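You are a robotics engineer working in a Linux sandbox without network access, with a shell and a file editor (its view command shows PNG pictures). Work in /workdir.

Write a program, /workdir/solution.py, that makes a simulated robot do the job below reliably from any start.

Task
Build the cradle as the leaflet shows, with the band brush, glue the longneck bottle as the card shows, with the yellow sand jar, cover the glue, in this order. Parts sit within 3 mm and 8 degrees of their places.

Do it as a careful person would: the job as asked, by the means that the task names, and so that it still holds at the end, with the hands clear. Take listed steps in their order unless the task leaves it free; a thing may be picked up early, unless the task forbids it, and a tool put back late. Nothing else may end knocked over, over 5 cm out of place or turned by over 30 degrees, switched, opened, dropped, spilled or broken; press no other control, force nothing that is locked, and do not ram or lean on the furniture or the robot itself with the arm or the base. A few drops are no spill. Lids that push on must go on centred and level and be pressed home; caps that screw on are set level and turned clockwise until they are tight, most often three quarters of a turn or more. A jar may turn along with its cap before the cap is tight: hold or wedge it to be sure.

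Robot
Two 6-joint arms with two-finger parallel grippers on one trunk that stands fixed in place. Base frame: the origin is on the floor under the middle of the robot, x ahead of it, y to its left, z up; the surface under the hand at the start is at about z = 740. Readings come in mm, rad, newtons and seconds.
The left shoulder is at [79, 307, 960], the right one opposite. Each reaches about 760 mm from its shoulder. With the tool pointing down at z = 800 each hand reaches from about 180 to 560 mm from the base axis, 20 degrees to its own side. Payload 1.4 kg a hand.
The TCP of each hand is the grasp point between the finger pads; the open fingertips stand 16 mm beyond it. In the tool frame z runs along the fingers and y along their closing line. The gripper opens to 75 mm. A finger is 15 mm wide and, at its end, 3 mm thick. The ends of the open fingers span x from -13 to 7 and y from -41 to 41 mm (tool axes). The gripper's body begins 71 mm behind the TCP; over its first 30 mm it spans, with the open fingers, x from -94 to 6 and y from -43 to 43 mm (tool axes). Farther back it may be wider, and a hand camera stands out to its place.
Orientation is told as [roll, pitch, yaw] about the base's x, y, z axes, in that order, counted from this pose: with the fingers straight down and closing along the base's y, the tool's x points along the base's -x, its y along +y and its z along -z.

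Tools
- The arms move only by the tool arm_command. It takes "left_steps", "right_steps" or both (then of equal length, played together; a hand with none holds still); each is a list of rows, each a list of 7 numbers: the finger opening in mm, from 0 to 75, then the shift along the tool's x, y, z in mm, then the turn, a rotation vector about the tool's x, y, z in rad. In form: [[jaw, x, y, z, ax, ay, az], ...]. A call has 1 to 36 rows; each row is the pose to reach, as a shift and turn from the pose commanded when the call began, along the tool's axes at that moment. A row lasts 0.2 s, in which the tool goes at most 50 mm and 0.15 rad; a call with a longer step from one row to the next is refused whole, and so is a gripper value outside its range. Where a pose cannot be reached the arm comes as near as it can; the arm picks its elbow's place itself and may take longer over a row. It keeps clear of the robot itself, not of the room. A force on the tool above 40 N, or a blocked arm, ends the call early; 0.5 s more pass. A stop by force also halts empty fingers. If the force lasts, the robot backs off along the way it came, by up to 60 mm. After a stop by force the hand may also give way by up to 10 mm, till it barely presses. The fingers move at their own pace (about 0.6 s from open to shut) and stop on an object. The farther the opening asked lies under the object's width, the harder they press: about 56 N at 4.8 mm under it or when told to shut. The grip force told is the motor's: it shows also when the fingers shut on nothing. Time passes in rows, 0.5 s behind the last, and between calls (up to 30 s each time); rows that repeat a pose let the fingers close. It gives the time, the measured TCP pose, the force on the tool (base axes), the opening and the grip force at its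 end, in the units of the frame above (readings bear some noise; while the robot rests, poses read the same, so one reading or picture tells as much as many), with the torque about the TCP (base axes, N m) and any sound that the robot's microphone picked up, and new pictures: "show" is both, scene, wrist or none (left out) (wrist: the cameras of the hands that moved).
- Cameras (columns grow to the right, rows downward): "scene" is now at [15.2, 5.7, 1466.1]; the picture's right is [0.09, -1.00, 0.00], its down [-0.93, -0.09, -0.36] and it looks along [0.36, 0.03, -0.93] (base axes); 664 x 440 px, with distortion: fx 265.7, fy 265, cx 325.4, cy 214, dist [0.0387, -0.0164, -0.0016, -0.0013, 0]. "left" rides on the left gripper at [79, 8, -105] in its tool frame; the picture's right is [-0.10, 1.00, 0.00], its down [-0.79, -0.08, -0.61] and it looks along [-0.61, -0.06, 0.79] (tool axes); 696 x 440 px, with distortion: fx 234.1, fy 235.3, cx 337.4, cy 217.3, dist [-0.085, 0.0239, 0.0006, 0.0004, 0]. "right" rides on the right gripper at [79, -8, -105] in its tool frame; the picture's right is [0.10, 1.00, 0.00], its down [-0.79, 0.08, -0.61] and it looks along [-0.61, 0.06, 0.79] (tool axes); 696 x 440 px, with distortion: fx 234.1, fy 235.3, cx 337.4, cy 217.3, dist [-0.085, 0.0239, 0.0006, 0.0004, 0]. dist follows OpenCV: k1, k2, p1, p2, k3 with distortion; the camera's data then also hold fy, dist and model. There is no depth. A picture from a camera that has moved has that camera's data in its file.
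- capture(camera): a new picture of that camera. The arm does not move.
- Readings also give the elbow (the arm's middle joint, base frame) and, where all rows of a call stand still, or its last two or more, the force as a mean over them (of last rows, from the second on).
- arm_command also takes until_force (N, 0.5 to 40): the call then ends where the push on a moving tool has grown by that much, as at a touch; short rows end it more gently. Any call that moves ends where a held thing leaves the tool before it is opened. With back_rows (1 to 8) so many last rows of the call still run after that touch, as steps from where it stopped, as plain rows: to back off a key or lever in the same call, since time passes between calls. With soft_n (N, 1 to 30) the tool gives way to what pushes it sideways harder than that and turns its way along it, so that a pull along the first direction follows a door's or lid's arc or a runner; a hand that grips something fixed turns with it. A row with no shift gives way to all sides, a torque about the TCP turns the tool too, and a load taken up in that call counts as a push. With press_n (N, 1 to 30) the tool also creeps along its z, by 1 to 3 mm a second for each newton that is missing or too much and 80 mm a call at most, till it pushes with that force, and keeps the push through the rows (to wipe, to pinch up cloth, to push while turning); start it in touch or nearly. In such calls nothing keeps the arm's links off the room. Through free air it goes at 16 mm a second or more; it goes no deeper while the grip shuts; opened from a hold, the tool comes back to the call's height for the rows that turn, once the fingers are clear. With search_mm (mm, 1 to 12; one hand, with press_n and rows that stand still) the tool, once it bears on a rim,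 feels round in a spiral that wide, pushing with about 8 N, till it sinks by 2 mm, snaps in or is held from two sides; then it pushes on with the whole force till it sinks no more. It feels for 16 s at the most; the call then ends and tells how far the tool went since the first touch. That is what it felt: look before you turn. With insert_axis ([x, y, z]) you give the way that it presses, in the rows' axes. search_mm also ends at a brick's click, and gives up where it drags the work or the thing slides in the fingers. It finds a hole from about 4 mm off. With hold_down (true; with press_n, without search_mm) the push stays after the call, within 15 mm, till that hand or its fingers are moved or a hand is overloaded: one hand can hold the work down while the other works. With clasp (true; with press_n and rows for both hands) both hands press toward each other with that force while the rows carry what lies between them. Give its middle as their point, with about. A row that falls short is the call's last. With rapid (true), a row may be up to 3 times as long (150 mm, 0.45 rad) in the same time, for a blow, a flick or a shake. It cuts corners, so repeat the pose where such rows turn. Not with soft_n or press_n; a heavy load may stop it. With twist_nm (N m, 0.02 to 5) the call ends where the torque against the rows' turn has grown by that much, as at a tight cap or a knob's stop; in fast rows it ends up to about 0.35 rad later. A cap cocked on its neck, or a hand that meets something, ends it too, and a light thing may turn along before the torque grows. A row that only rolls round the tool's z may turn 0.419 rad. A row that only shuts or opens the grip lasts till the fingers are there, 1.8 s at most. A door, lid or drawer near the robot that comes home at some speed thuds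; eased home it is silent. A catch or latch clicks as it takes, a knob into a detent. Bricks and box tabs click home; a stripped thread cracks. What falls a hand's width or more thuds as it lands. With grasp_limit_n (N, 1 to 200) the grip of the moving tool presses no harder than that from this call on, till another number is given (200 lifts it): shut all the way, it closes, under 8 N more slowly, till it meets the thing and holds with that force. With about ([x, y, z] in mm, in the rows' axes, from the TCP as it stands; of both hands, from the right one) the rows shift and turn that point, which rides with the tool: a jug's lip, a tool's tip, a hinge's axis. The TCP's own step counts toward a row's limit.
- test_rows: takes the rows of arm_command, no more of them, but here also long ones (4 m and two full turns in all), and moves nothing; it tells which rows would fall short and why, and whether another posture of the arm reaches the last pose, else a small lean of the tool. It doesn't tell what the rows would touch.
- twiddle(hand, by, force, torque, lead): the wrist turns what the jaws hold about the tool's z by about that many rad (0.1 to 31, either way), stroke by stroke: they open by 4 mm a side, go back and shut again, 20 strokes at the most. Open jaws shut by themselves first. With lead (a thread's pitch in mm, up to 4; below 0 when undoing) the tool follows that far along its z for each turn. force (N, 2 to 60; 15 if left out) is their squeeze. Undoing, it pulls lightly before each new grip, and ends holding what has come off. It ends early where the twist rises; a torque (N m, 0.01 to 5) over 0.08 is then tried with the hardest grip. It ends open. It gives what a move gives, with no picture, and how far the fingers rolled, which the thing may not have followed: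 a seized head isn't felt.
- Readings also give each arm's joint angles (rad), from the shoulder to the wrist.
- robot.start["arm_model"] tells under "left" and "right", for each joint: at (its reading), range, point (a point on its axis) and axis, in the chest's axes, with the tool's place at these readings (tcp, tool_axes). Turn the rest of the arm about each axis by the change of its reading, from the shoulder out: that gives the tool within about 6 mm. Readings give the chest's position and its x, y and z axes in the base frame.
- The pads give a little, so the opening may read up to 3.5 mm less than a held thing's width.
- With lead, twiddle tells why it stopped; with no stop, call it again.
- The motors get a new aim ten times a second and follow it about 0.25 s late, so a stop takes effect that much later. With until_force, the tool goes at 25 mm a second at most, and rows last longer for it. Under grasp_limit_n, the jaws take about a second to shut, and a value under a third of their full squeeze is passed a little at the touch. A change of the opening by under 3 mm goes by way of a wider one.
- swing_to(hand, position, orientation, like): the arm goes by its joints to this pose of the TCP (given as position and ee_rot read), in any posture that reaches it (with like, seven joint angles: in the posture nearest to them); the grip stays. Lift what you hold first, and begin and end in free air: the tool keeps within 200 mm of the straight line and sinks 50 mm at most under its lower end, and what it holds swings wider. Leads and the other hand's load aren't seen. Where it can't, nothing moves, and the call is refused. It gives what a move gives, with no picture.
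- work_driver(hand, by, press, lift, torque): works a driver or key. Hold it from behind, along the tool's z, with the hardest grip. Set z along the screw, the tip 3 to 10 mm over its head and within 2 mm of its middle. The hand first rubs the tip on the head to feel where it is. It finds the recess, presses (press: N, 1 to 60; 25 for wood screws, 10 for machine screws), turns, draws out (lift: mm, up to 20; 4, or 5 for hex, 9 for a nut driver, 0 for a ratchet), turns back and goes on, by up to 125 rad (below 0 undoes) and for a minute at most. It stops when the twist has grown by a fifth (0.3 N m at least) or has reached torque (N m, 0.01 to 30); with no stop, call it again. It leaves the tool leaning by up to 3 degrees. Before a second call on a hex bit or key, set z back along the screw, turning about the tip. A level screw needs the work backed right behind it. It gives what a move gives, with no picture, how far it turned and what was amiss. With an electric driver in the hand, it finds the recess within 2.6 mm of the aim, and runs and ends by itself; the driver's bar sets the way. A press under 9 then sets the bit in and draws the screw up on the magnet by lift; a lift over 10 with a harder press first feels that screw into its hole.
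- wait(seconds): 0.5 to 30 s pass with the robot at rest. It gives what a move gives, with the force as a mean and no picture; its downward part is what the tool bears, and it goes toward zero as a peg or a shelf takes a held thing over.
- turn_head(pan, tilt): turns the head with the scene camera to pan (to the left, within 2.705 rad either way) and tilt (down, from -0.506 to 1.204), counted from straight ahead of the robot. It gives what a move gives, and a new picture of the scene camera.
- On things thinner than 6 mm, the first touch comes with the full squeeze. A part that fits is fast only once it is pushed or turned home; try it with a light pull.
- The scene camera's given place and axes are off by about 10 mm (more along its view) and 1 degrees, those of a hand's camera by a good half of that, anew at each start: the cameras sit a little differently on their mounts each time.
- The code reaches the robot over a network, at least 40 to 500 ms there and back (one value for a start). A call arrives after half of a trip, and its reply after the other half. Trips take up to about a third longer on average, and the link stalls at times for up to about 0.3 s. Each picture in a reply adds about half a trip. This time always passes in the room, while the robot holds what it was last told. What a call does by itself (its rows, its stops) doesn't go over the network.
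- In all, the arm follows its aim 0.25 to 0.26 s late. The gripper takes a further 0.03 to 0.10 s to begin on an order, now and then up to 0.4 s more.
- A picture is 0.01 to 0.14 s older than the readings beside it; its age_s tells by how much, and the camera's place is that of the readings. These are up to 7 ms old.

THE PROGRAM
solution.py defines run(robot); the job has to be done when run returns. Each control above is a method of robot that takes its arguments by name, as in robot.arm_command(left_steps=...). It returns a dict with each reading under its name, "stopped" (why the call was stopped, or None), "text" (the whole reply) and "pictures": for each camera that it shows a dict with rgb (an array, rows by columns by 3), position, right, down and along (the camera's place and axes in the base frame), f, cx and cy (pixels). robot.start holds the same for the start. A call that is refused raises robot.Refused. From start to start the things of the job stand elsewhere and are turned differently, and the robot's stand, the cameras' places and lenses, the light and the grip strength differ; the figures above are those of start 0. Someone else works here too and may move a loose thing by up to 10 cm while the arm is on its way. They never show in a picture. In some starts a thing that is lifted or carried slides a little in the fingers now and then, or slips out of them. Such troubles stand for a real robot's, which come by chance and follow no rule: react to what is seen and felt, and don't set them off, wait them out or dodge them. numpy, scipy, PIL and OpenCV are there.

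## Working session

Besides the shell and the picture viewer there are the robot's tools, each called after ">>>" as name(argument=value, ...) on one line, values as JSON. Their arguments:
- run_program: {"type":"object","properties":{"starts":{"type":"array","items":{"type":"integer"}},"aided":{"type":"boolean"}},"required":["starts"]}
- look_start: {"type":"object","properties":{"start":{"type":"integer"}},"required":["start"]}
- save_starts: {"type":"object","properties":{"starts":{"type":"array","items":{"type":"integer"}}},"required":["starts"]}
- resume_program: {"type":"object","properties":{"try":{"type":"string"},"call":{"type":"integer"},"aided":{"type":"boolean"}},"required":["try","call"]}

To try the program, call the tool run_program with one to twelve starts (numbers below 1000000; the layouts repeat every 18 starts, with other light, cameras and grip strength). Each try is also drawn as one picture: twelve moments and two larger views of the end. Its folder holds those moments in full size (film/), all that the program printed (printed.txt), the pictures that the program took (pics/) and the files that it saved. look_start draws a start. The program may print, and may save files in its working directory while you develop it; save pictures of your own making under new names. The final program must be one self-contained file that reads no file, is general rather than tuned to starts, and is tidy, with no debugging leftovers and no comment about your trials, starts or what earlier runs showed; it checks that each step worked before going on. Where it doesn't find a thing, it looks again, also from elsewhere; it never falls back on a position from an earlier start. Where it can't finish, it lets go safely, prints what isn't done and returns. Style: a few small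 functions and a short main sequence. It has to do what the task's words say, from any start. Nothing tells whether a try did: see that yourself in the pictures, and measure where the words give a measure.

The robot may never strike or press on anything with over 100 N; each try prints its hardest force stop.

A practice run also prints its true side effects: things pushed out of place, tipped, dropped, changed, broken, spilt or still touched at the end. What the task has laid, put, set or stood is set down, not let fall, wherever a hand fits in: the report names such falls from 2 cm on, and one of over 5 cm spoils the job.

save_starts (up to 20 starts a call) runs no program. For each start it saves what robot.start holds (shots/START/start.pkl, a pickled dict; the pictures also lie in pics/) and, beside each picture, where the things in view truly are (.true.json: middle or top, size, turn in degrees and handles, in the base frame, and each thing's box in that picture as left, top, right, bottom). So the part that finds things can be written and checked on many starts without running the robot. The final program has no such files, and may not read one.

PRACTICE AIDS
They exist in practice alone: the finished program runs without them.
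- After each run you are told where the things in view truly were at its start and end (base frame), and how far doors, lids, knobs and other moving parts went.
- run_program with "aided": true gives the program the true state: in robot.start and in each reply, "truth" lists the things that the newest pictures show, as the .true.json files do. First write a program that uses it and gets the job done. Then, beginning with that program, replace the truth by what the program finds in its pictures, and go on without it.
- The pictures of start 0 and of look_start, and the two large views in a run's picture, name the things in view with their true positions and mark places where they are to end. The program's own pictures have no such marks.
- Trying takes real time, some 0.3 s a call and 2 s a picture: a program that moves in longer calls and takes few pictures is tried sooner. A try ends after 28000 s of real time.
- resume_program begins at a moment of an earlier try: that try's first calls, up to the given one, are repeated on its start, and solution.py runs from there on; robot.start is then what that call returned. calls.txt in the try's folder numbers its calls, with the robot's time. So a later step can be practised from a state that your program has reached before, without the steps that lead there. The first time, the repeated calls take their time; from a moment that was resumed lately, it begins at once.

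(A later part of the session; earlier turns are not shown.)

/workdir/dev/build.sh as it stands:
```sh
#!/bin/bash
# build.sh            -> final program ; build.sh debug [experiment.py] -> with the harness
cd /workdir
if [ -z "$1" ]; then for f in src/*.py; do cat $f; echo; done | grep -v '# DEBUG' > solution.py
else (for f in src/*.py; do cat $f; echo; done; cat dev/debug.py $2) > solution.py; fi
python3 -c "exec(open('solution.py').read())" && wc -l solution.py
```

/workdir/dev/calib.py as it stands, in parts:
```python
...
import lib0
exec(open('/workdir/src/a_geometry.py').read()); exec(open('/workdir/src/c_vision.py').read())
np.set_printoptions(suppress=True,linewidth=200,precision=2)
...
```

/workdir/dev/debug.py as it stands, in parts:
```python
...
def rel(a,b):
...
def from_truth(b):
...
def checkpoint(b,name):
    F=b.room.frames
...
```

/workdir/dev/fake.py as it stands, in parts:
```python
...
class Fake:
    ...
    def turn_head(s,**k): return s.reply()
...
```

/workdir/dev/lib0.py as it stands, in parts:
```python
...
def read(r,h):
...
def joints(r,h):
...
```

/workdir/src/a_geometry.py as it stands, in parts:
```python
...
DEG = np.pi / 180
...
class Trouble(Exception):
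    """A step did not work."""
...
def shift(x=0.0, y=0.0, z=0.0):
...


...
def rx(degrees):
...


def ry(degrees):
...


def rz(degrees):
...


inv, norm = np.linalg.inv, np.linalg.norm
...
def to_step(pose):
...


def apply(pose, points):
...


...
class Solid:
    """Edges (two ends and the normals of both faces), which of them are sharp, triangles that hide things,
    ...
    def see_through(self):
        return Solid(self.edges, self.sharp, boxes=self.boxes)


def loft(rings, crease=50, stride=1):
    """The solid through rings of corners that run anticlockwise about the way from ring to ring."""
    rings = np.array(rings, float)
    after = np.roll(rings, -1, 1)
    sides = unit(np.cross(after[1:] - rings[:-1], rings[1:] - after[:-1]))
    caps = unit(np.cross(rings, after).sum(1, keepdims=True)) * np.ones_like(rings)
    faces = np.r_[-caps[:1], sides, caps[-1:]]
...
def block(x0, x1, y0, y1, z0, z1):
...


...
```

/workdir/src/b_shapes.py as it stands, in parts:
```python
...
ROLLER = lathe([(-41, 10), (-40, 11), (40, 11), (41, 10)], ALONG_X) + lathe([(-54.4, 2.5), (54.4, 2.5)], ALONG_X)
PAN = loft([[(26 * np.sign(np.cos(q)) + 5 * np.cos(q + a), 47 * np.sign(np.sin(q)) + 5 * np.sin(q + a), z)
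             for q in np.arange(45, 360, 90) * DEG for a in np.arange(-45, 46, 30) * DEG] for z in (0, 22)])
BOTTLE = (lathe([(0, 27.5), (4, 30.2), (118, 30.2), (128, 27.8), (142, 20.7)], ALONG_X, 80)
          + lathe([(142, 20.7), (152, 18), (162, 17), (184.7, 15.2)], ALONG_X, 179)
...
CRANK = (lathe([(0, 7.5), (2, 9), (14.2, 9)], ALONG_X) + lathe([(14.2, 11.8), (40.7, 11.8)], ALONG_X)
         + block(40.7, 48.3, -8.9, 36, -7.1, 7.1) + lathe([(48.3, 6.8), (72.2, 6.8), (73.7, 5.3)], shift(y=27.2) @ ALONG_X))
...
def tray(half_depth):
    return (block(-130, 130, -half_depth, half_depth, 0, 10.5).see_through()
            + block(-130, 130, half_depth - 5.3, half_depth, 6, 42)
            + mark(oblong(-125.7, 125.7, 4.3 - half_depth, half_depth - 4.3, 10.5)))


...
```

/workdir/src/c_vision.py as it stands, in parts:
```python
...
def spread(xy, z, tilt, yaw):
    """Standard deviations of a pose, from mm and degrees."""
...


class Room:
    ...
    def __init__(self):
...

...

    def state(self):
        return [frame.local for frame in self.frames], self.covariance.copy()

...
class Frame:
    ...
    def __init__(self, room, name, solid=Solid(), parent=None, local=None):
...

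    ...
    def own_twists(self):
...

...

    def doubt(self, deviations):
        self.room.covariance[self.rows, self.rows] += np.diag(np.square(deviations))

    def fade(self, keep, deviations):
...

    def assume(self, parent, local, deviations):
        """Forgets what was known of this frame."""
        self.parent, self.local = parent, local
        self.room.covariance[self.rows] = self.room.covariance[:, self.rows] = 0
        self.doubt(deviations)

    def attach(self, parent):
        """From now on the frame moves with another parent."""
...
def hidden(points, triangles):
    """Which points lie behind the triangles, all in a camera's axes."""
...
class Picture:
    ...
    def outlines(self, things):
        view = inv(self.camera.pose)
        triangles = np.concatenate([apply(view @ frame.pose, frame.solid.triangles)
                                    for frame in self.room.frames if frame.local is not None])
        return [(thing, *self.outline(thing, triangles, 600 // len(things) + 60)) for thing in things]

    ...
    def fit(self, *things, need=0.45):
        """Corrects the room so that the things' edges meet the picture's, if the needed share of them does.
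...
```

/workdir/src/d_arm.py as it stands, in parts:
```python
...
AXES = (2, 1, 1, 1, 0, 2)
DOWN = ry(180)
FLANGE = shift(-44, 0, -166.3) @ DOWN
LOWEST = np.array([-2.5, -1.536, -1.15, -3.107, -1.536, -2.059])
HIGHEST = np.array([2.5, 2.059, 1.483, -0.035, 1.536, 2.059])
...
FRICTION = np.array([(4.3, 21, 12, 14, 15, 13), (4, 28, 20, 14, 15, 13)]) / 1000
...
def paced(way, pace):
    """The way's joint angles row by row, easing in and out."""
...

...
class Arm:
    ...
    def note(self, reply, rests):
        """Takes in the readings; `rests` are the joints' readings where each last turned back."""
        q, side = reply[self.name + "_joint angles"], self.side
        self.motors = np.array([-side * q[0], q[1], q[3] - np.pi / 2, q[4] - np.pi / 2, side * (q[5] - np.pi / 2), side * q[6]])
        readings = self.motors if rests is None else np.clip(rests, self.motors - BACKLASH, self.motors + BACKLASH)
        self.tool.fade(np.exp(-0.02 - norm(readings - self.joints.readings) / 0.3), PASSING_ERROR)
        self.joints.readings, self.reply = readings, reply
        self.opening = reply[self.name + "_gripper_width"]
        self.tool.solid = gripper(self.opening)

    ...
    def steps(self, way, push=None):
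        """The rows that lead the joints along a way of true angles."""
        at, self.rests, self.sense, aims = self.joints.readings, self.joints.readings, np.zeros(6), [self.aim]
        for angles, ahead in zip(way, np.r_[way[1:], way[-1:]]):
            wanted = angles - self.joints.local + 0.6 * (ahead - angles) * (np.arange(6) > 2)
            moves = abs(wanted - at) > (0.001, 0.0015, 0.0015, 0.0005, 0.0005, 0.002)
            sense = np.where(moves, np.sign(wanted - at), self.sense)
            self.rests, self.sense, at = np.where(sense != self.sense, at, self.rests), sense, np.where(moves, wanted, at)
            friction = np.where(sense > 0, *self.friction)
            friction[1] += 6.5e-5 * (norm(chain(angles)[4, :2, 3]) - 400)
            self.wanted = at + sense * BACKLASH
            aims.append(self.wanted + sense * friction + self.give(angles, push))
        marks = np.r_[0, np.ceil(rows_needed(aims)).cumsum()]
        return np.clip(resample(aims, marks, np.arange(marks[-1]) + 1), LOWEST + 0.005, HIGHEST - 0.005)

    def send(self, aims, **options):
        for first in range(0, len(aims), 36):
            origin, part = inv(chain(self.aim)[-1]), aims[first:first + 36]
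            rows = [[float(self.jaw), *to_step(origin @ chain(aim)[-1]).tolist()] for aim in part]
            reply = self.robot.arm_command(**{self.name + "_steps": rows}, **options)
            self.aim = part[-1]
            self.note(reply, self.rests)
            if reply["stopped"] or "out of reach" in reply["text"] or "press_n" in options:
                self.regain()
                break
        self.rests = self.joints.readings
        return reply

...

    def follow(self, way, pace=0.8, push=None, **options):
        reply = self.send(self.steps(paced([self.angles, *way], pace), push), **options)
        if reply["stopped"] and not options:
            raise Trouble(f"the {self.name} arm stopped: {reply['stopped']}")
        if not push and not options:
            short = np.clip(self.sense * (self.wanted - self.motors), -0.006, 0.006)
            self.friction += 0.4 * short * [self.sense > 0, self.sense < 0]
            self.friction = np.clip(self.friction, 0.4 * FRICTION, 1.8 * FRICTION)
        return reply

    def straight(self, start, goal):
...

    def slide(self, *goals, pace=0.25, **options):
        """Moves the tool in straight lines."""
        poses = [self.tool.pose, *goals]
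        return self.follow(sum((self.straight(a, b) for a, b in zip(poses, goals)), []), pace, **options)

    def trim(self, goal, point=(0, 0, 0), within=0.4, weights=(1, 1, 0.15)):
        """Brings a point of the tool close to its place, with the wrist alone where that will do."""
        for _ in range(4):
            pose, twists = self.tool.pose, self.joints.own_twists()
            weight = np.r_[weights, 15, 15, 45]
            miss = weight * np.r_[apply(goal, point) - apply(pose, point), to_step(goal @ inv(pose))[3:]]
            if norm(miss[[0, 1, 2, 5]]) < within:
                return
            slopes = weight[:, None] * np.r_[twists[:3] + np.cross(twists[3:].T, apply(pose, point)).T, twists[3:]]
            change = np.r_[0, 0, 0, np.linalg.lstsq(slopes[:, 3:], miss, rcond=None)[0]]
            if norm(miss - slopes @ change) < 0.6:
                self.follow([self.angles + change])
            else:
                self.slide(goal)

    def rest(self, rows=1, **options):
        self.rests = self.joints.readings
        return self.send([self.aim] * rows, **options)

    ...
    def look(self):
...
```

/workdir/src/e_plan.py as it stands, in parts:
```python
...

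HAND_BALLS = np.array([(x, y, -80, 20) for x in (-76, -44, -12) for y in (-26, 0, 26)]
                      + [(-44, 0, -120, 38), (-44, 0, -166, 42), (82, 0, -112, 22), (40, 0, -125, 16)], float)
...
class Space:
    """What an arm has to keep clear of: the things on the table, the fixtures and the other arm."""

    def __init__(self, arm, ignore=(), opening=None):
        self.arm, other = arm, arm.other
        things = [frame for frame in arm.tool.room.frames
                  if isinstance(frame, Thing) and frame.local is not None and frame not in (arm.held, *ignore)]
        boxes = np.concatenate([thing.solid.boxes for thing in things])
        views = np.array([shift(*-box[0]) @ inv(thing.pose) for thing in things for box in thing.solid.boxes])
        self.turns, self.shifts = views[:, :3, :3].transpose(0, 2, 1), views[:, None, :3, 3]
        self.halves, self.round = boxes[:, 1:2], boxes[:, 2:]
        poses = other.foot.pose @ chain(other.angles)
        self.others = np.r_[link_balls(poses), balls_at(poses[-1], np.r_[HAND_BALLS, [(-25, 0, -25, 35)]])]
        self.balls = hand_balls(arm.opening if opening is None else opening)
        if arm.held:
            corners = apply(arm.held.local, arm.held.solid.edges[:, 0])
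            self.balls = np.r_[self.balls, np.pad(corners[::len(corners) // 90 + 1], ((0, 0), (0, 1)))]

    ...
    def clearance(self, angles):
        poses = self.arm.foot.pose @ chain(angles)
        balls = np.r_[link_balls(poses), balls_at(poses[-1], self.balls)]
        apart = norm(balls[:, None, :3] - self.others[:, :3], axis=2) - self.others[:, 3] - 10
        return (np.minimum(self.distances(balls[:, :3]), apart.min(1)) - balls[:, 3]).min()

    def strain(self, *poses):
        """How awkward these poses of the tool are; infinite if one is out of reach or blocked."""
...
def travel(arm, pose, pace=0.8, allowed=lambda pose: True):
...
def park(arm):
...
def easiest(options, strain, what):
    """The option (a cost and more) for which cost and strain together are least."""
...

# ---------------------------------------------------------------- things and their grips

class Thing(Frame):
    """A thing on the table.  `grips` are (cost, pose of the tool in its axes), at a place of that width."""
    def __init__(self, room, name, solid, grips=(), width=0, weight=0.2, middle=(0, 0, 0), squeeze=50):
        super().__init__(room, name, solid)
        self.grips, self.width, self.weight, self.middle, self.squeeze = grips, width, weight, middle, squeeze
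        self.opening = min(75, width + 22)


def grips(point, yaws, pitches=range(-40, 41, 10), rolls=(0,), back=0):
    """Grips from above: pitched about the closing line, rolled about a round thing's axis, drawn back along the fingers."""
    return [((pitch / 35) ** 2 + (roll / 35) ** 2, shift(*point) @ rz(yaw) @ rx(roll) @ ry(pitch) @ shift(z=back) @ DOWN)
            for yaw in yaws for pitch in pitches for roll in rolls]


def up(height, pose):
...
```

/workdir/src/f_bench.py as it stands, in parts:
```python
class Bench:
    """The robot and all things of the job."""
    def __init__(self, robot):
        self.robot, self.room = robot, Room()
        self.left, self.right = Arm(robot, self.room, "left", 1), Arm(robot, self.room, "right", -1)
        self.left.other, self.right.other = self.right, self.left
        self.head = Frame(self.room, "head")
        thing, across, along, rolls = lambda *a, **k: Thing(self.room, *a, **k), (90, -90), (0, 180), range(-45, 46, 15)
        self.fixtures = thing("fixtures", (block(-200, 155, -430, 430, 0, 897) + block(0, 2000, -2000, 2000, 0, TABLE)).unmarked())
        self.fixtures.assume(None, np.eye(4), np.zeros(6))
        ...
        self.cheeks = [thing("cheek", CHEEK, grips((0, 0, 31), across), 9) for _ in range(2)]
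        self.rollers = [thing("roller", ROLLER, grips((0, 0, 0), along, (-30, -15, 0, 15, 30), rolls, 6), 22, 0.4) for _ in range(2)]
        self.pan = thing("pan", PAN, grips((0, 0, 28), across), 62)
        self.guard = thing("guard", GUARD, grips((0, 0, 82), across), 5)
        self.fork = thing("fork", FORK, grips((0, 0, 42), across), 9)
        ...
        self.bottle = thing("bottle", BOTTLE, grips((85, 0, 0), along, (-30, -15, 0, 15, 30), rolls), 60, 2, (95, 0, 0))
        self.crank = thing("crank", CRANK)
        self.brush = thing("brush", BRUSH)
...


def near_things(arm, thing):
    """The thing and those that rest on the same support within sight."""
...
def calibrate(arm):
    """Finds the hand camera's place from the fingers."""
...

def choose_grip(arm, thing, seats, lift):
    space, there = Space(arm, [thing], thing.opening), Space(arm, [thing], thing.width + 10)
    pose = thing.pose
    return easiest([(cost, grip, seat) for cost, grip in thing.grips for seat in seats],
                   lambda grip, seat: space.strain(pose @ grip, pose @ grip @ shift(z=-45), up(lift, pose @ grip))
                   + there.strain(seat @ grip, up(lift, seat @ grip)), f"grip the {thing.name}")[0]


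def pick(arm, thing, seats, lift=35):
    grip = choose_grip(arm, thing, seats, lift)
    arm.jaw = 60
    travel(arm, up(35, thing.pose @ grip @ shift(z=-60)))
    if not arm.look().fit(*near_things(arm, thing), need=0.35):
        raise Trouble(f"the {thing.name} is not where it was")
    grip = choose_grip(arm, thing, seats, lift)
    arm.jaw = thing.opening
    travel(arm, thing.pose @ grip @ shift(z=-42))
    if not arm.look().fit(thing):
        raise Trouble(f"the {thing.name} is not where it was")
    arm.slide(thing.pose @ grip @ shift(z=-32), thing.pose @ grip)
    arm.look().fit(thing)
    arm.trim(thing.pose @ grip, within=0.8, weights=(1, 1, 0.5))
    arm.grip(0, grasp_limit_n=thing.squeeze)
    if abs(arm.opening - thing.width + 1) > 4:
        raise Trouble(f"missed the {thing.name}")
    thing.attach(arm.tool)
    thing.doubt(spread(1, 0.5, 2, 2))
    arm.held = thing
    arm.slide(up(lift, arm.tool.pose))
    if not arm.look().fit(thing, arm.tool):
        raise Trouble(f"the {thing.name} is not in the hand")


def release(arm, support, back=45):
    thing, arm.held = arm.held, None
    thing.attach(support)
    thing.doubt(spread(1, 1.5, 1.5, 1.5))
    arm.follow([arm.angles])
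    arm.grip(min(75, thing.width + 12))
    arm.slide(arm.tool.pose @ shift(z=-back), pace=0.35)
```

```bash
cd /workdir && python3 - <<'E'
s=open('src/c_vision.py').read()
s=s.replace('''    def doubt(self, deviations):
        self.room.covariance[self.rows, self.rows] += np.diag(np.square(deviations))
''','''    def doubt(self, deviations, about=None):
        """Allows for an unseen move, along the frame's own axes or those of another."""
        moves = (inv(self.own_twists()) @ about.own_twists() if about else np.eye(6)) * deviations
        self.room.covariance[self.rows, self.rows] += moves @ moves.T
''')
s=s.replace('''    def assume(self, parent, local, deviations):''','''    def assume(self, parent, local, deviations, about=None):''').replace('''        self.doubt(deviations)

    def attach''','''        self.doubt(deviations, about)

    def attach''')
s=s.replace('''    def state(self):''','''    def triangles(self, but=None):
        return np.concatenate([apply(frame.pose, frame.solid.triangles)
                               for frame in self.frames if frame.local is not None and frame is not but])

    def state(self):''')
s=s.replace('''        view = inv(self.camera.pose)
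        triangles = np.concatenate([apply(view @ frame.pose, frame.solid.triangles)
                                    for frame in self.room.frames if frame.local is not None])
''','''        triangles = apply(inv(self.camera.pose), self.room.triangles())
''')
open('src/c_vision.py','w').write(s)

s=open('src/d_arm.py').read()
s=s.replace('np.exp(-0.02 - norm','np.exp(-0.08 - norm')
a=s.index('    def trim('); b=s.index('    def rest(')
s=s[:a]+'''    def slopes(self, point):
        """How each joint moves a point of the tool and turns the tool."""
        twists = self.joints.own_twists()
        return np.r_[twists[:3] + np.cross(twists[3:].T, apply(self.tool.pose, point)).T, twists[3:]]

    def trim(self, goal, point=(0, 0, 0), loose=UP, within=0.6):
        """Brings a point of the tool close to its place (less so along `loose`), with the wrist alone where that will do."""
        weight = np.diag([1.0, 1, 1, 12, 12, 45]) - 0.75 * np.pad(np.outer(loose, loose), (0, 3))
        for _ in range(3):
            pose, slopes = self.tool.pose, weight @ self.slopes(point) * WRIST
            miss = weight @ np.r_[apply(goal, point) - apply(pose, point), to_step(goal @ inv(pose))[3:]]
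            change = np.linalg.pinv(slopes) @ miss
            if norm(miss - slopes @ change) > 1.3 * within:
                self.slide(goal)
            elif norm(slopes @ change) > within:
                self.follow([self.angles + change])
            else:
                return

    def press(self, goal, point, force, shake=None, pace=0.06):
        """Moves into touch and pushes with a force; then the wrist may shake the point to and fro."""
        way = paced([self.angles, *self.straight(self.tool.pose, goal)], pace)
        if shake is not None:
            phase = np.linspace(0, 5 * np.pi, 16)
            moves = np.c_[np.outer(np.sin(phase), shake[:2]), 0.015 * np.sin(0.8 * phase)] * np.linspace(0.3, 1, 16)[:, None]
            way = np.r_[way, way[-1] + moves @ np.linalg.pinv(self.slopes(point)[[0, 1, 5]] * WRIST).T]
        reply = self.send(self.steps(way, (point, force)))
        self.tool.doubt(spread(1.5, 1, 0.3, 0.3))
        return reply

'''+s[b:]
s=s.replace('DOWN = ry(180)','DOWN = ry(180)\nUP = np.array([0, 0, 1.0])\nWRIST = np.arange(6) > 2').replace('(np.arange(6) > 2)\n','WRIST\n')
s=s.replace('''    def follow(self, way, pace=0.8, push=None, **options):
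        reply = self.send(self.steps(paced([self.angles, *way], pace), push), **options)
        if reply["stopped"] and not options:
            raise Trouble(f"the {self.name} arm stopped: {reply['stopped']}")
        if not push and not options:
            short = np.clip(self.sense * (self.wanted - self.motors), -0.006, 0.006)
            self.friction += 0.4 * short * [self.sense > 0, self.sense < 0]
            self.friction = np.clip(self.friction, 0.4 * FRICTION, 1.8 * FRICTION)
        return reply
''','''    def follow(self, way, pace=0.8):
        """Moves through free air, and learns the friction from how far the joints fall short."""
        reply = self.send(self.steps(paced([self.angles, *way], pace)))
        if reply["stopped"]:
            raise Trouble(f"the {self.name} arm stopped: {reply['stopped']}")
        short = np.clip(self.sense * (self.wanted - self.motors), -0.005, 0.005)
        self.friction = np.clip(self.friction + 0.2 * short * [self.sense > 0, self.sense < 0], 0.5 * FRICTION, 1.5 * FRICTION)
''').replace('def slide(self, *goals, pace=0.25, **options):','def slide(self, *goals, pace=0.25):').replace('return self.follow(sum((self.straight(a, b) for a, b in zip(poses, goals)), []), pace, **options)','self.follow(sum((self.straight(a, b) for a, b in zip(poses, goals)), []), pace)').replace(' or "press_n" in options','')
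open('src/d_arm.py','w').write(s)

s=open('src/b_shapes.py').read()
s=s.replace('BOTTLE = (','''PAN.boxes = np.concatenate([block(*wall, 0, 22).boxes for wall in
                            ((-31, -30, -52, 52), (30, 31, -52, 52), (-31, 31, -52, -51), (-31, 31, 51, 52))])
BOTTLE = (''')
open('src/b_shapes.py','w').write(s)

s=open('src/e_plan.py').read()
s=s.replace('''    def __init__(self, arm, ignore=(), opening=None):''','''    def __init__(self, arm, ignore=(), opening=None, elbow_room=10):''').replace('''[(-25, 0, -25, 35)]])]
''','''[(-25, 0, -25, 35)]])] + (0, 0, 0, elbow_room)
''').replace('self.others[:, 3] - 10','self.others[:, 3]')
s=s.replace('''

# ---------------------------------------------------------------- things and their grips''','''

def face(arm, thing, side=UP, distance=210):
    """Brings the hand's camera to where it sees the thing, as nearly as may be along the line `side`."""
    corners = apply(thing.pose, thing.solid.edges[::len(thing.solid.edges) // 40 + 1, 0])
    middle, triangles = (corners.min(0) + corners.max(0)) / 2, thing.room.triangles(but=(thing, arm.tool))
    space, options = Space(arm, opening=75, elbow_room=45), []
    for yaw, rise, far in itertools.product(range(0, 360, 20), (25, 40, 60, 80), (0, 50, 100, 160)):
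        sight = shift(*middle) @ rz(yaw) @ ry(rise - 90) @ shift(z=distance + far)
        options.append((6 * (1 - abs(sight[:3, 2] @ side)) + far / 80, sight @ ry(14) @ DOWN @ shift(-79, 0, 105), sight[:3, 3]))
    pose, _ = easiest(options, lambda pose, eye: space.strain(pose, up(-15, pose)) + 5 * hidden(corners - eye, triangles - eye).mean(),
                      f"see the {thing.name}")
    if not arm.held:
        arm.jaw = 75
    travel(arm, pose)


# ---------------------------------------------------------------- things and their grips''')
open('src/e_plan.py','w').write(s)
s=open('src/c_vision.py').read()
s=s.replace('def triangles(self, but=None)','def triangles(self, but=())').replace('frame is not but','frame not in but')
open('src/c_vision.py','w').write(s)
s=open('src/f_bench.py').read()
s=s[:s.index('def choose_grip')]
s=s.replace('rolls, 6), 22, 0.4)','rolls, 3), 22, 0.4)')
s=s.replace('''thing("pan", PAN, grips((0, 0, 28), across), 62)''','''thing("pan", PAN, [grip for side in (1, -1) for grip in grips((30.4 * side, 0, 22), across) + grips((0, 51.4 * side, 22), along)], 1.5, 0.4)''')
s=s.replace('thing("crank", CRANK)','thing("crank", CRANK, grips((23.5, 0, 0), [0], (-15, -30), rolls, 6) + grips((32, 0, 0), [180], (10, 0, -15), rolls, 6), 23.6)')
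s=s.replace('(0, 0, 82)','(0, 0, 72)')
s+='''def choose_grip(arm, thing, seats, lift):
    space, there = Space(arm, opening=thing.opening), Space(arm, [thing], thing.width + 10)
    pose = thing.pose
    return easiest([(cost, grip, seat) for cost, grip in thing.grips for seat in seats],
                   lambda grip, seat: space.strain(pose @ grip, pose @ grip @ shift(z=-45), up(lift, pose @ grip))
                   + there.strain(up(7, seat @ grip), up(lift, seat @ grip)), f"grip the {thing.name}")[0]


def pick(arm, thing, seats, lift=35):
    grip = choose_grip(arm, thing, seats, lift)
    arm.jaw = 75
    travel(arm, up(35, thing.pose @ grip @ shift(z=-60)))
    if not arm.look().fit(*near_things(arm, thing), need=0.35):
        raise Trouble(f"the {thing.name} is not where it was")
    grip = choose_grip(arm, thing, seats, lift)
    arm.jaw = thing.opening
    travel(arm, thing.pose @ grip @ shift(z=-45))
    if not arm.look().fit(thing, need=0.35):
        raise Trouble(f"the {thing.name} is not where it was")
    arm.slide(thing.pose @ grip @ shift(z=-35), thing.pose @ grip, pace=0.15)
    arm.look().fit(thing, need=0.35)
    arm.trim(thing.pose @ grip, within=0.9)
    arm.grip(0, grasp_limit_n=thing.squeeze)
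    if abs(arm.opening - thing.width + 1) > 4:
        raise Trouble(f"missed the {thing.name}")
    thing.attach(arm.tool)
    thing.doubt(spread(1, 1, 1, 1.5), arm.tool)
    arm.held = thing
    arm.slide(up(lift, arm.tool.pose))


SLIDE = np.array([2.5, 0.3, 5, 1 * DEG, 3 * DEG, 1 * DEG])


def measure(arm, support):
    """Finds where the held thing is against its support, from both hands' cameras."""
    thing, pictures = arm.held, [arm.look(), arm.other.look()]
    for picture in pictures:
        picture.fit(support, need=0.35)
    thing.doubt(SLIDE, arm.tool)
    if not sum(picture.fit(thing, need=0.35) for picture in pictures[::-1]):
        raise Trouble(f"the {thing.name} is not in the hand")


def bring(arm, support, seats, hover):
    """Carries the held thing near the handiest of its seats, with the other hand watching; returns that seat."""
    thing, space = arm.held, Space(arm)
    seat, = easiest([(0, seat) for seat in seats], lambda seat: space.strain(support.pose @ hover @ seat @ inv(thing.local)),
                    f"bring the {thing.name}")
    travel(arm, support.pose @ hover @ seat @ inv(thing.local))
    face(arm.other, thing, arm.tool.pose[:3, 1])
    measure(arm, support)
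    return seat


def sink(arm, bed, seat, half):
    """Sets the held part's foot, of this half size, into its slot: one corner first, then along to the slot's end, then down."""
    thing = arm.held
    camera, grip = apply(inv(thing.pose), [arm.camera.place, arm.tool.place])
    way = np.sign(np.where(abs(grip) > 25, -grip, camera) * half)
    corner, axes = way * half, (bed.pose @ seat)[:3, :3]
    slopes = way * 5 / (2 * np.array(half) - 5) / DEG
    tilt = shift(*corner) @ rx(-slopes[1]) @ ry(slopes[0]) @ shift(*-corner)

    def goal(height, inset=0, tilt=tilt):
        return bed.pose @ seat @ shift(*(height * UP - inset * way)) @ tilt @ inv(thing.local)

    def press(pose, force, point, height):
        for shake in (None, 4 * axes[:, 0]):
            arm.press(pose, apply(thing.local, (0, 0, 0)), axes @ force, shake)
            print('   press', height, apply(inv(bed.pose @ seat) @ thing.pose, point) - point, rel(bed.pose @ seat, thing.pose), arm.reply[arm.name + '_wrist_force'])  # DEBUG
            if apply(inv(bed.pose @ seat) @ thing.pose, point)[2] < height:
                break

    arm.slide(goal(17, 5))
    measure(arm, bed)
    arm.trim(goal(14, 5), apply(thing.local, corner))
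    print('   trim', rel(goal(14, 5) @ thing.local, thing.pose))  # DEBUG
    press(goal(4, 5), -1.5 * UP, corner, 7)
    press(goal(3, -1), 1.5 * (way - UP), -corner, 8.5)
    press(goal(0, 0, np.eye(4)), 0.5 * way - 2.5 * UP, np.zeros(3), 2)


def release(arm, support, back=45):
    thing = arm.held
    arm.follow([arm.angles])
    arm.held = None
    thing.attach(support)
    thing.doubt(spread(1.5, 3, 2, 1.5))
    arm.jaw = min(75, thing.width + 12)
    arm.send(arm.steps([arm.angles] * 4))
    arm.slide(arm.tool.pose @ shift(z=-back), pace=0.3)

'''
open('src/f_bench.py','w').write(s)
E
cat > dev/e3.py <<'E'
def experiment(robot):
    b=Bench(robot); L=b.left; R=b.right; bed=b.bed
    for a in (b.left,b.right): park(a); calibrate(a)
    robot.turn_head(pan=0,tilt=1.1); from_truth(b)
    for th,loc,half in [(b.cheeks[0],shift(-117.6,0,-10),(0,34.5,0)),(b.cheeks[1],shift(-24.6,0,-10),(0,34.5,0)),(b.rollers[1],shift(-71.1,-24,19),None),(b.rollers[0],shift(-71.1,24,19),None),(b.pan,shift(42.1,0,-10),(31,52,0)),(b.stop,shift(-136.6,0,-10),(0,15.5,0)),(b.fork,shift(89.1,0,-10),(0,23.7,0)),(b.guard,shift(42.1,62.1,-10)@rz(90),(0,37,0)),(b.bottle,shift(-128,0,52.6),None)]:
        print('=====',th.name); A=R if th is b.bottle else L
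        seats=[loc,loc@rz(180)]
        if half is None: seats=[s@rx(r) for s in seats[:1 if A is R else 2] for r in range(-60,61,20)]
        park(A.other)
        pick(A,th,[bed.pose@l for l in seats],50 if A is R else 35); print('in hand',rel(np.eye(4),th.local),A.opening)
        seat=bring(A,bed,seats,shift(z=60 if A is R else 40))
        if half: sink(A,bed,seat,half)
        else:
            goal=lambda h: up(h,bed.pose@seat@inv(th.local))
            A.slide(goal(18)); measure(A,bed); A.trim(goal(16),th.local[:3,3]); print('trim',rel(bed.pose@seat,th.pose))
            A.press(goal(0),(0,0,0),-1.5*UP); print('down',rel(bed.pose@seat,th.pose))
        release(A,bed); A.other.look().fit(th,bed); A.look().fit(th,bed); print('released',rel(bed.pose@loc,th.pose))
    checkpoint(b,'bottle')
    th=b.crank; A=R; park(L)
    seats=[shift(213.3)@rx(r) for r in range(-180,180,20)]
    pick(A,th,[b.bottle.pose@l for l in seats]); print('in hand',rel(np.eye(4),th.local),A.opening)
    seat=bring(A,b.bottle,seats,shift(x=30))
    goal=lambda d: b.bottle.pose@shift(d)@seat@inv(th.local); ax=b.bottle.pose[:3,0]
    A.slide(goal(19)); measure(A,bed); A.trim(goal(17),th.local[:3,3],ax); print('trim',rel(b.bottle.pose@seat,th.pose))
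    checkpoint(b,'crank')
    for f in (1,2,4,6,8,11,14):
        r=A.press(goal(0),th.local[:3,3],-f*ax); A.look().fit(bed); print('push',f,rel(b.bottle.pose@seat,th.pose),A.reply['right_wrist_force'],[(t['name'][:8],t['centre']) for t in TRUTH['now'] if t['name'] in('cradle bed','longneck bottle','crank cork')])
        if 'click' in r['text'] or rel(b.bottle.pose@seat,th.pose)[0]<-12: break
    release(A,b.bottle); A.other.look().fit(th,bed); A.look().fit(th,bed); print('released',rel(b.bottle.pose@seat,th.pose))
    checkpoint(b,'built')
E
dev/build.sh debug dev/e3.py;  python3 dev/fake.py 5 | grep -v -E '^ *(press|trim|push|down)' | cut -c1-120 | tail -32
```

```text
1045 solution.py
######## layout 5
===== cheek
  easiest grip the cheek 3.14
  easiest grip the cheek 3.14
in hand [   5.11    0.09   28.93  122.01 -121.92  -10.54] 9
  easiest bring the cheek 1.22
  easiest see the cheek 3.83
released [  5.27   8.58 -11.06  -2.09  -2.64 179.88]
===== cheek
  easiest grip the cheek 2.92
  easiest grip the cheek 2.92
in hand [   4.9     0.     30.32  122.06 -122.08  -10.58] 9
  easiest bring the cheek 1.0
  easiest see the cheek 3.51
released [  4.42   8.35  -7.34  -1.49  -2.56 179.88]
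===== roller
Traceback (most recent call last):
  File "<string>", line 1013, in run
  File "<string>", line 1025, in experiment
  File "<string>", line 861, in pick
  File "<string>", line 855, in choose_grip
  File "<string>", line 773, in easiest
Trouble: found no way to grip the roller
END calls 55 t 98.30000000000007 cpu 4
```

```bash
cd /workdir && python3 - <<'E'
s=open('src/b_shapes.py').read()
a=s.index('PAN.boxes'); b=s.index('BOTTLE = (')
s=s[:a]+s[b:]
s=s.replace('''PAN = loft([[(26 * np.sign(np.cos(q)) + 5 * np.cos(q + a), 47 * np.sign(np.sin(q)) + 5 * np.sin(q + a), z)
             for q in np.arange(45, 360, 90) * DEG for a in np.arange(-45, 46, 30) * DEG] for z in (0, 22)])''','''PAN = loft([[(26 * np.sign(np.cos(q)) + 5 * np.cos(q + a), 47 * np.sign(np.sin(q)) + 5 * np.sin(q + a), z)
             for q in np.arange(45, 360, 90) * DEG for a in np.arange(-45, 46, 30) * DEG] for z in (0, 22)]).hollow(1, 1)''')
s=s.replace('0, 10.5).see_through()','0, 10.5).see_through().hollow(4.3, 6)')
open('src/b_shapes.py','w').write(s)
s=open('src/a_geometry.py').read()
s=s.replace('''        return Solid(self.edges, self.sharp, boxes=self.boxes)
''','''        return Solid(self.edges, self.sharp, boxes=self.boxes)

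    def hollow(self, wall, floor):
        """The same with a floor and four walls in place of its one box, which stands on the origin."""
        x, y, z = self.boxes[0, 1] * (1, 1, 2)
        parts = [(-x, x, -y, y, 0, floor), (-x, wall - x, -y, y, 0, z), (x - wall, x, -y, y, 0, z),
                 (-x, x, -y, wall - y, 0, z), (-x, x, y - wall, y, 0, z)]
        return Solid(self.edges, self.sharp, self.triangles, [block(*part).boxes for part in parts])
''')
open('src/a_geometry.py','w').write(s)
E
dev/build.sh debug dev/e3.py;  python3 dev/fake.py 5 | grep -v -E '^ *(press|trim|push|down|rele)' | cut -c1-120 | tail -42
```

```text
1050 solution.py
######## layout 5
===== cheek
  easiest grip the cheek 3.05
  easiest grip the cheek 3.05
in hand [   5.11    0.09   28.93  122.01 -121.92  -10.54] 9
  easiest bring the cheek 1.22
  easiest see the cheek 3.83
===== cheek
  easiest grip the cheek 2.83
  easiest grip the cheek 2.83
in hand [   4.9     0.     30.32  122.06 -122.08  -10.58] 9
  easiest bring the cheek 1.0
  easiest see the cheek 3.51
===== roller
Traceback (most recent call last):
  File "<string>", line 1018, in run
  File "<string>", line 1030, in experiment
  File "<string>", line 866, in pick
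  File "<string>", line 860, in choose_grip
  File "<string>", line 778, in easiest
Trouble: found no way to grip the roller
END calls 55 t 98.30000000000007 cpu 5
```

```bash
cd /workdir && python3 - <<'E'
s=open('src/e_plan.py').read()
s=s.replace('for y in (-26, 0, 26)','for y in (-24, 0, 24)').replace('min(75, width + 22)','min(75, width + 16)')
s=s.replace('@ shift(z=back) @ DOWN)','@ shift(z=back and back + abs(roll) / 4) @ DOWN)')
open('src/e_plan.py','w').write(s)
s=open('src/f_bench.py').read()
s=s.replace('range(-45, 46, 15)','range(-32, 33, 8)')
open('src/f_bench.py','w').write(s)
E
dev/build.sh debug dev/e3.py;  python3 dev/fake.py 5 | grep -v -E '^ *(press|trim|push|down|rele|in hand)' | cut -c1-120 | tail -42
```

```text
1050 solution.py
  easiest grip the roller 5.2
  easiest grip the roller 5.2
  easiest bring the roller 1.0
  easiest see the roller 5.94
===== roller
  easiest grip the roller 4.53
  easiest grip the roller 4.53
  easiest bring the roller 1.0
  easiest see the roller 7.77
===== pan
  easiest grip the pan 5.3
  easiest grip the pan 5.3
  easiest bring the pan 1.03
  easiest see the pan 2.23
===== end stop
  easiest grip the end stop 3.34
  easiest grip the end stop 3.34
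  easiest bring the end stop 1.24
  easiest see the end stop 4.88
===== fork
  easiest grip the fork 2.86
  easiest grip the fork 2.86
  easiest bring the fork 1.0
  easiest see the fork 4.59
===== guard
  easiest grip the guard 2.84
  easiest grip the guard 2.84
  easiest bring the guard 1.0
  easiest see the guard 3.95
===== bottle
  easiest grip the bottle 4.53
  easiest grip the bottle 4.53
  easiest bring the bottle 1.0
  easiest see the bottle 7.29
CHECKPOINT bottle call 225 t 421.59999999999917
  easiest grip the crank 13.5
  easiest grip the crank 13.5
  easiest bring the crank 1.19
  easiest see the crank 10.08
CHECKPOINT crank call 244 t 462.2499999999991
CHECKPOINT built call 255 t 477.899999999999
END calls 255 t 477.899999999999 cpu 26
```

>>> run_program(starts=[5,23,41], aided=true)

```text
start 5: the program ran to its end; ended at 545 s after 275 calls; force stops 0; side effects: none; picture: runs/010_start5/film.png
truly, at the start (base frame, mm): cradle bed middle [387.0, 42.0, 748.0], turned 87.0 degrees; roller cheek middle [489.0, 447.0, 767.0], turned -87.0 degrees; roller cheek middle [492.0, 392.0, 767.0], turned -87.0 degrees; rubber roller middle [311.0, 406.0, 762.0], turned -48.0 degrees; rubber roller middle [366.0, 408.0, 762.0], turned -48.0 degrees; end stop middle [494.0, 337.0, 789.0], turned -87.0 degrees; neck fork middle [497.0, 277.0, 780.0], turned -87.0 degrees; catch pan middle [350.0, 278.0, 757.0], turned -87.0 degrees; sand guard middle [414.0, 411.0, 794.0], turned -87.0 degrees; longneck bottle middle [543.0, -253.0, 779.0], turned 106.0 degrees; crank cork middle [355.0, -425.0, 751.0], turned 106.0 degrees; band brush middle [470.0, -213.0, 765.0], turned 90.0 degrees; yellow sand jar middle [387.0, -176.0,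 779.0], turned 75.0 degrees; glue jar middle [315.0, -280.0, 787.0], turned 110.0 degrees; cradle parts tray middle [418.0, 349.0, 761.0], turned -87.0 degrees; bottle and brush tray middle [515.0, -255.0, 761.0], turned -90.0 degrees
truly, at the end (base frame, mm): cradle bed middle [387.0, 42.0, 748.0], turned 87.0 degrees; roller cheek middle [381.0, -75.0, 767.0], turned -93.0 degrees; roller cheek middle [385.0, 18.0, 767.0], turned -93.0 degrees; rubber roller middle [359.0, -27.0, 776.0], turned -3.0 degrees; rubber roller middle [407.0, -30.0, 776.0], turned -3.0 degrees; end stop middle [379.0, -97.0, 789.0], turned -93.0 degrees; neck fork middle [391.0, 131.0, 780.0], turned -93.0 degrees; catch pan middle [389.0, 84.0, 757.0], turned -93.0 degrees; sand guard middle [327.0, 87.0, 794.0], turned 87.0 degrees; longneck bottle middle [658.0, -18.0, 770.0], turned 15.0 degrees; crank cork middle [444.0, 139.0, 767.0], turned -163.0 degrees; band brush middle [470.0, -213.0, 765.0], turned 90.0 degrees; cradle parts tray middle [418.0, 349.0, 761.0], turned -87.0 degrees; bottle cradle leaflet middle [758.0, 84.0, 873.0], turned -75.0 degrees; glue jar middle [315.0, -280.0, 787.0], turned 110.0 degrees; bottle and brush tray middle [515.0, -255.0, 761.0], turned -90.0 degrees

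start 23: the program ran to its end; ended at 600 s after 291 calls; force stops 0; side effects: cradle bottle is still touched; picture: runs/010_start23/film.png
truly, at the start (base frame, mm): cradle bed middle [387.0, 42.0, 748.0], turned 87.0 degrees; roller cheek middle [489.0, 447.0, 767.0], turned -87.0 degrees; roller cheek middle [491.0, 392.0, 767.0], turned -87.0 degrees; rubber roller middle [311.0, 406.0, 762.0], turned -48.0 degrees; rubber roller middle [365.0, 409.0, 762.0], turned -48.0 degrees; end stop middle [494.0, 337.0, 789.0], turned -87.0 degrees; neck fork middle [497.0, 277.0, 780.0], turned -87.0 degrees; catch pan middle [349.0, 278.0, 757.0], turned -87.0 degrees; sand guard middle [413.0, 411.0, 794.0], turned -87.0 degrees; longneck bottle middle [543.0, -253.0, 779.0], turned 106.0 degrees; crank cork middle [355.0, -425.0, 751.0], turned 106.0 degrees; band brush middle [470.0, -212.0, 765.0], turned 90.0 degrees; yellow sand jar middle [387.0, -175.0, 779.0], turned 75.0 degrees; glue jar middle [315.0, -280.0, 787.0], turned 110.0 degrees; cradle parts tray middle [418.0, 349.0, 761.0], turned -87.0 degrees; bottle and brush tray middle [515.0, -255.0, 761.0], turned -90.0 degrees
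truly, at the end (base frame, mm): cradle bed middle [387.0, 36.0, 748.0], turned 87.0 degrees; roller cheek middle [387.0, 12.0, 767.0], turned -93.0 degrees; rubber roller middle [408.0, -36.0, 776.0], turned -3.0 degrees; neck fork middle [392.0, 125.0, 780.0], turned -93.0 degrees; catch pan middle [390.0, 78.0, 757.0], turned -93.0 degrees; sand guard middle [325.0, 81.0, 794.0], turned 87.0 degrees; longneck bottle middle [353.0, 14.0, 822.0], turned 2.0 degrees; crank cork middle [396.0, 175.0, 772.0], turned 69.0 degrees; band brush middle [470.0, -212.0, 765.0], turned 90.0 degrees; yellow sand jar middle [387.0, -175.0, 779.0], turned 75.0 degrees; cradle parts tray middle [418.0, 349.0, 761.0], turned -87.0 degrees; bottle cradle leaflet middle [757.0, 84.0, 873.0], turned -75.0 degrees; glue jar middle [315.0, -280.0, 787.0], turned 110.0 degrees; bottle and brush tray middle [515.0, -255.0, 761.0], turned -90.0 degrees

start 41: the program ran to its end; ended at 525 s after 288 calls; force stops 0; side effects: none; picture: runs/010_start41/film.png
truly, at the start (base frame, mm): cradle bed middle [387.0, 42.0, 748.0], turned 87.0 degrees; roller cheek middle [489.0, 447.0, 767.0], turned -87.0 degrees; roller cheek middle [492.0, 392.0, 767.0], turned -87.0 degrees; rubber roller middle [311.0, 406.0, 762.0], turned -48.0 degrees; rubber roller middle [366.0, 408.0, 762.0], turned -48.0 degrees; end stop middle [494.0, 337.0, 789.0], turned -87.0 degrees; neck fork middle [497.0, 277.0, 780.0], turned -87.0 degrees; catch pan middle [350.0, 278.0, 757.0], turned -87.0 degrees; sand guard middle [414.0, 411.0, 794.0], turned -87.0 degrees; longneck bottle middle [543.0, -253.0, 779.0], turned 106.0 degrees; crank cork middle [355.0, -425.0, 751.0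], turned 106.0 degrees; band brush middle [470.0, -213.0, 765.0], turned 90.0 degrees; yellow sand jar middle [387.0, -176.0, 779.0], turned 75.0 degrees; glue jar middle [315.0, -280.0, 787.0], turned 110.0 degrees; cradle parts tray middle [418.0, 349.0, 761.0], turned -87.0 degrees; bottle and brush tray middle [515.0, -255.0, 761.0], turned -90.0 degrees
truly, at the end (base frame, mm): cradle bed middle [387.0, 42.0, 748.0], turned 87.0 degrees; roller cheek middle [381.0, -75.0, 767.0], turned -93.0 degrees; roller cheek middle [386.0, 18.0, 767.0], turned -93.0 degrees; rubber roller middle [359.0, -28.0, 776.0], turned 177.0 degrees; end stop middle [379.0, -98.0, 789.0], turned -93.0 degrees; neck fork middle [392.0, 131.0, 780.0], turned -93.0 degrees; catch pan middle [389.0, 84.0, 757.0], turned -93.0 degrees; sand guard middle [324.0, 87.0, 794.0], turned 87.0 degrees; longneck bottle middle [386.0, 21.0, 809.0], turned 177.0 degrees; crank cork middle [439.0, 216.0, 758.0], turned 89.0 degrees; band brush middle [470.0, -213.0, 765.0], turned 90.0 degrees; yellow sand jar middle [387.0, -176.0, 779.0], turned 75.0 degrees; cradle parts tray middle [419.0, 349.0, 761.0], turned -87.0 degrees; bottle cradle leaflet middle [757.0, 84.0, 873.0], turned -75.0 degrees; glue jar middle [315.0, -280.0, 787.0], turned 110.0 degrees; bottle and brush tray middle [515.0, -255.0, 761.0], turned -90.0 degrees
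```

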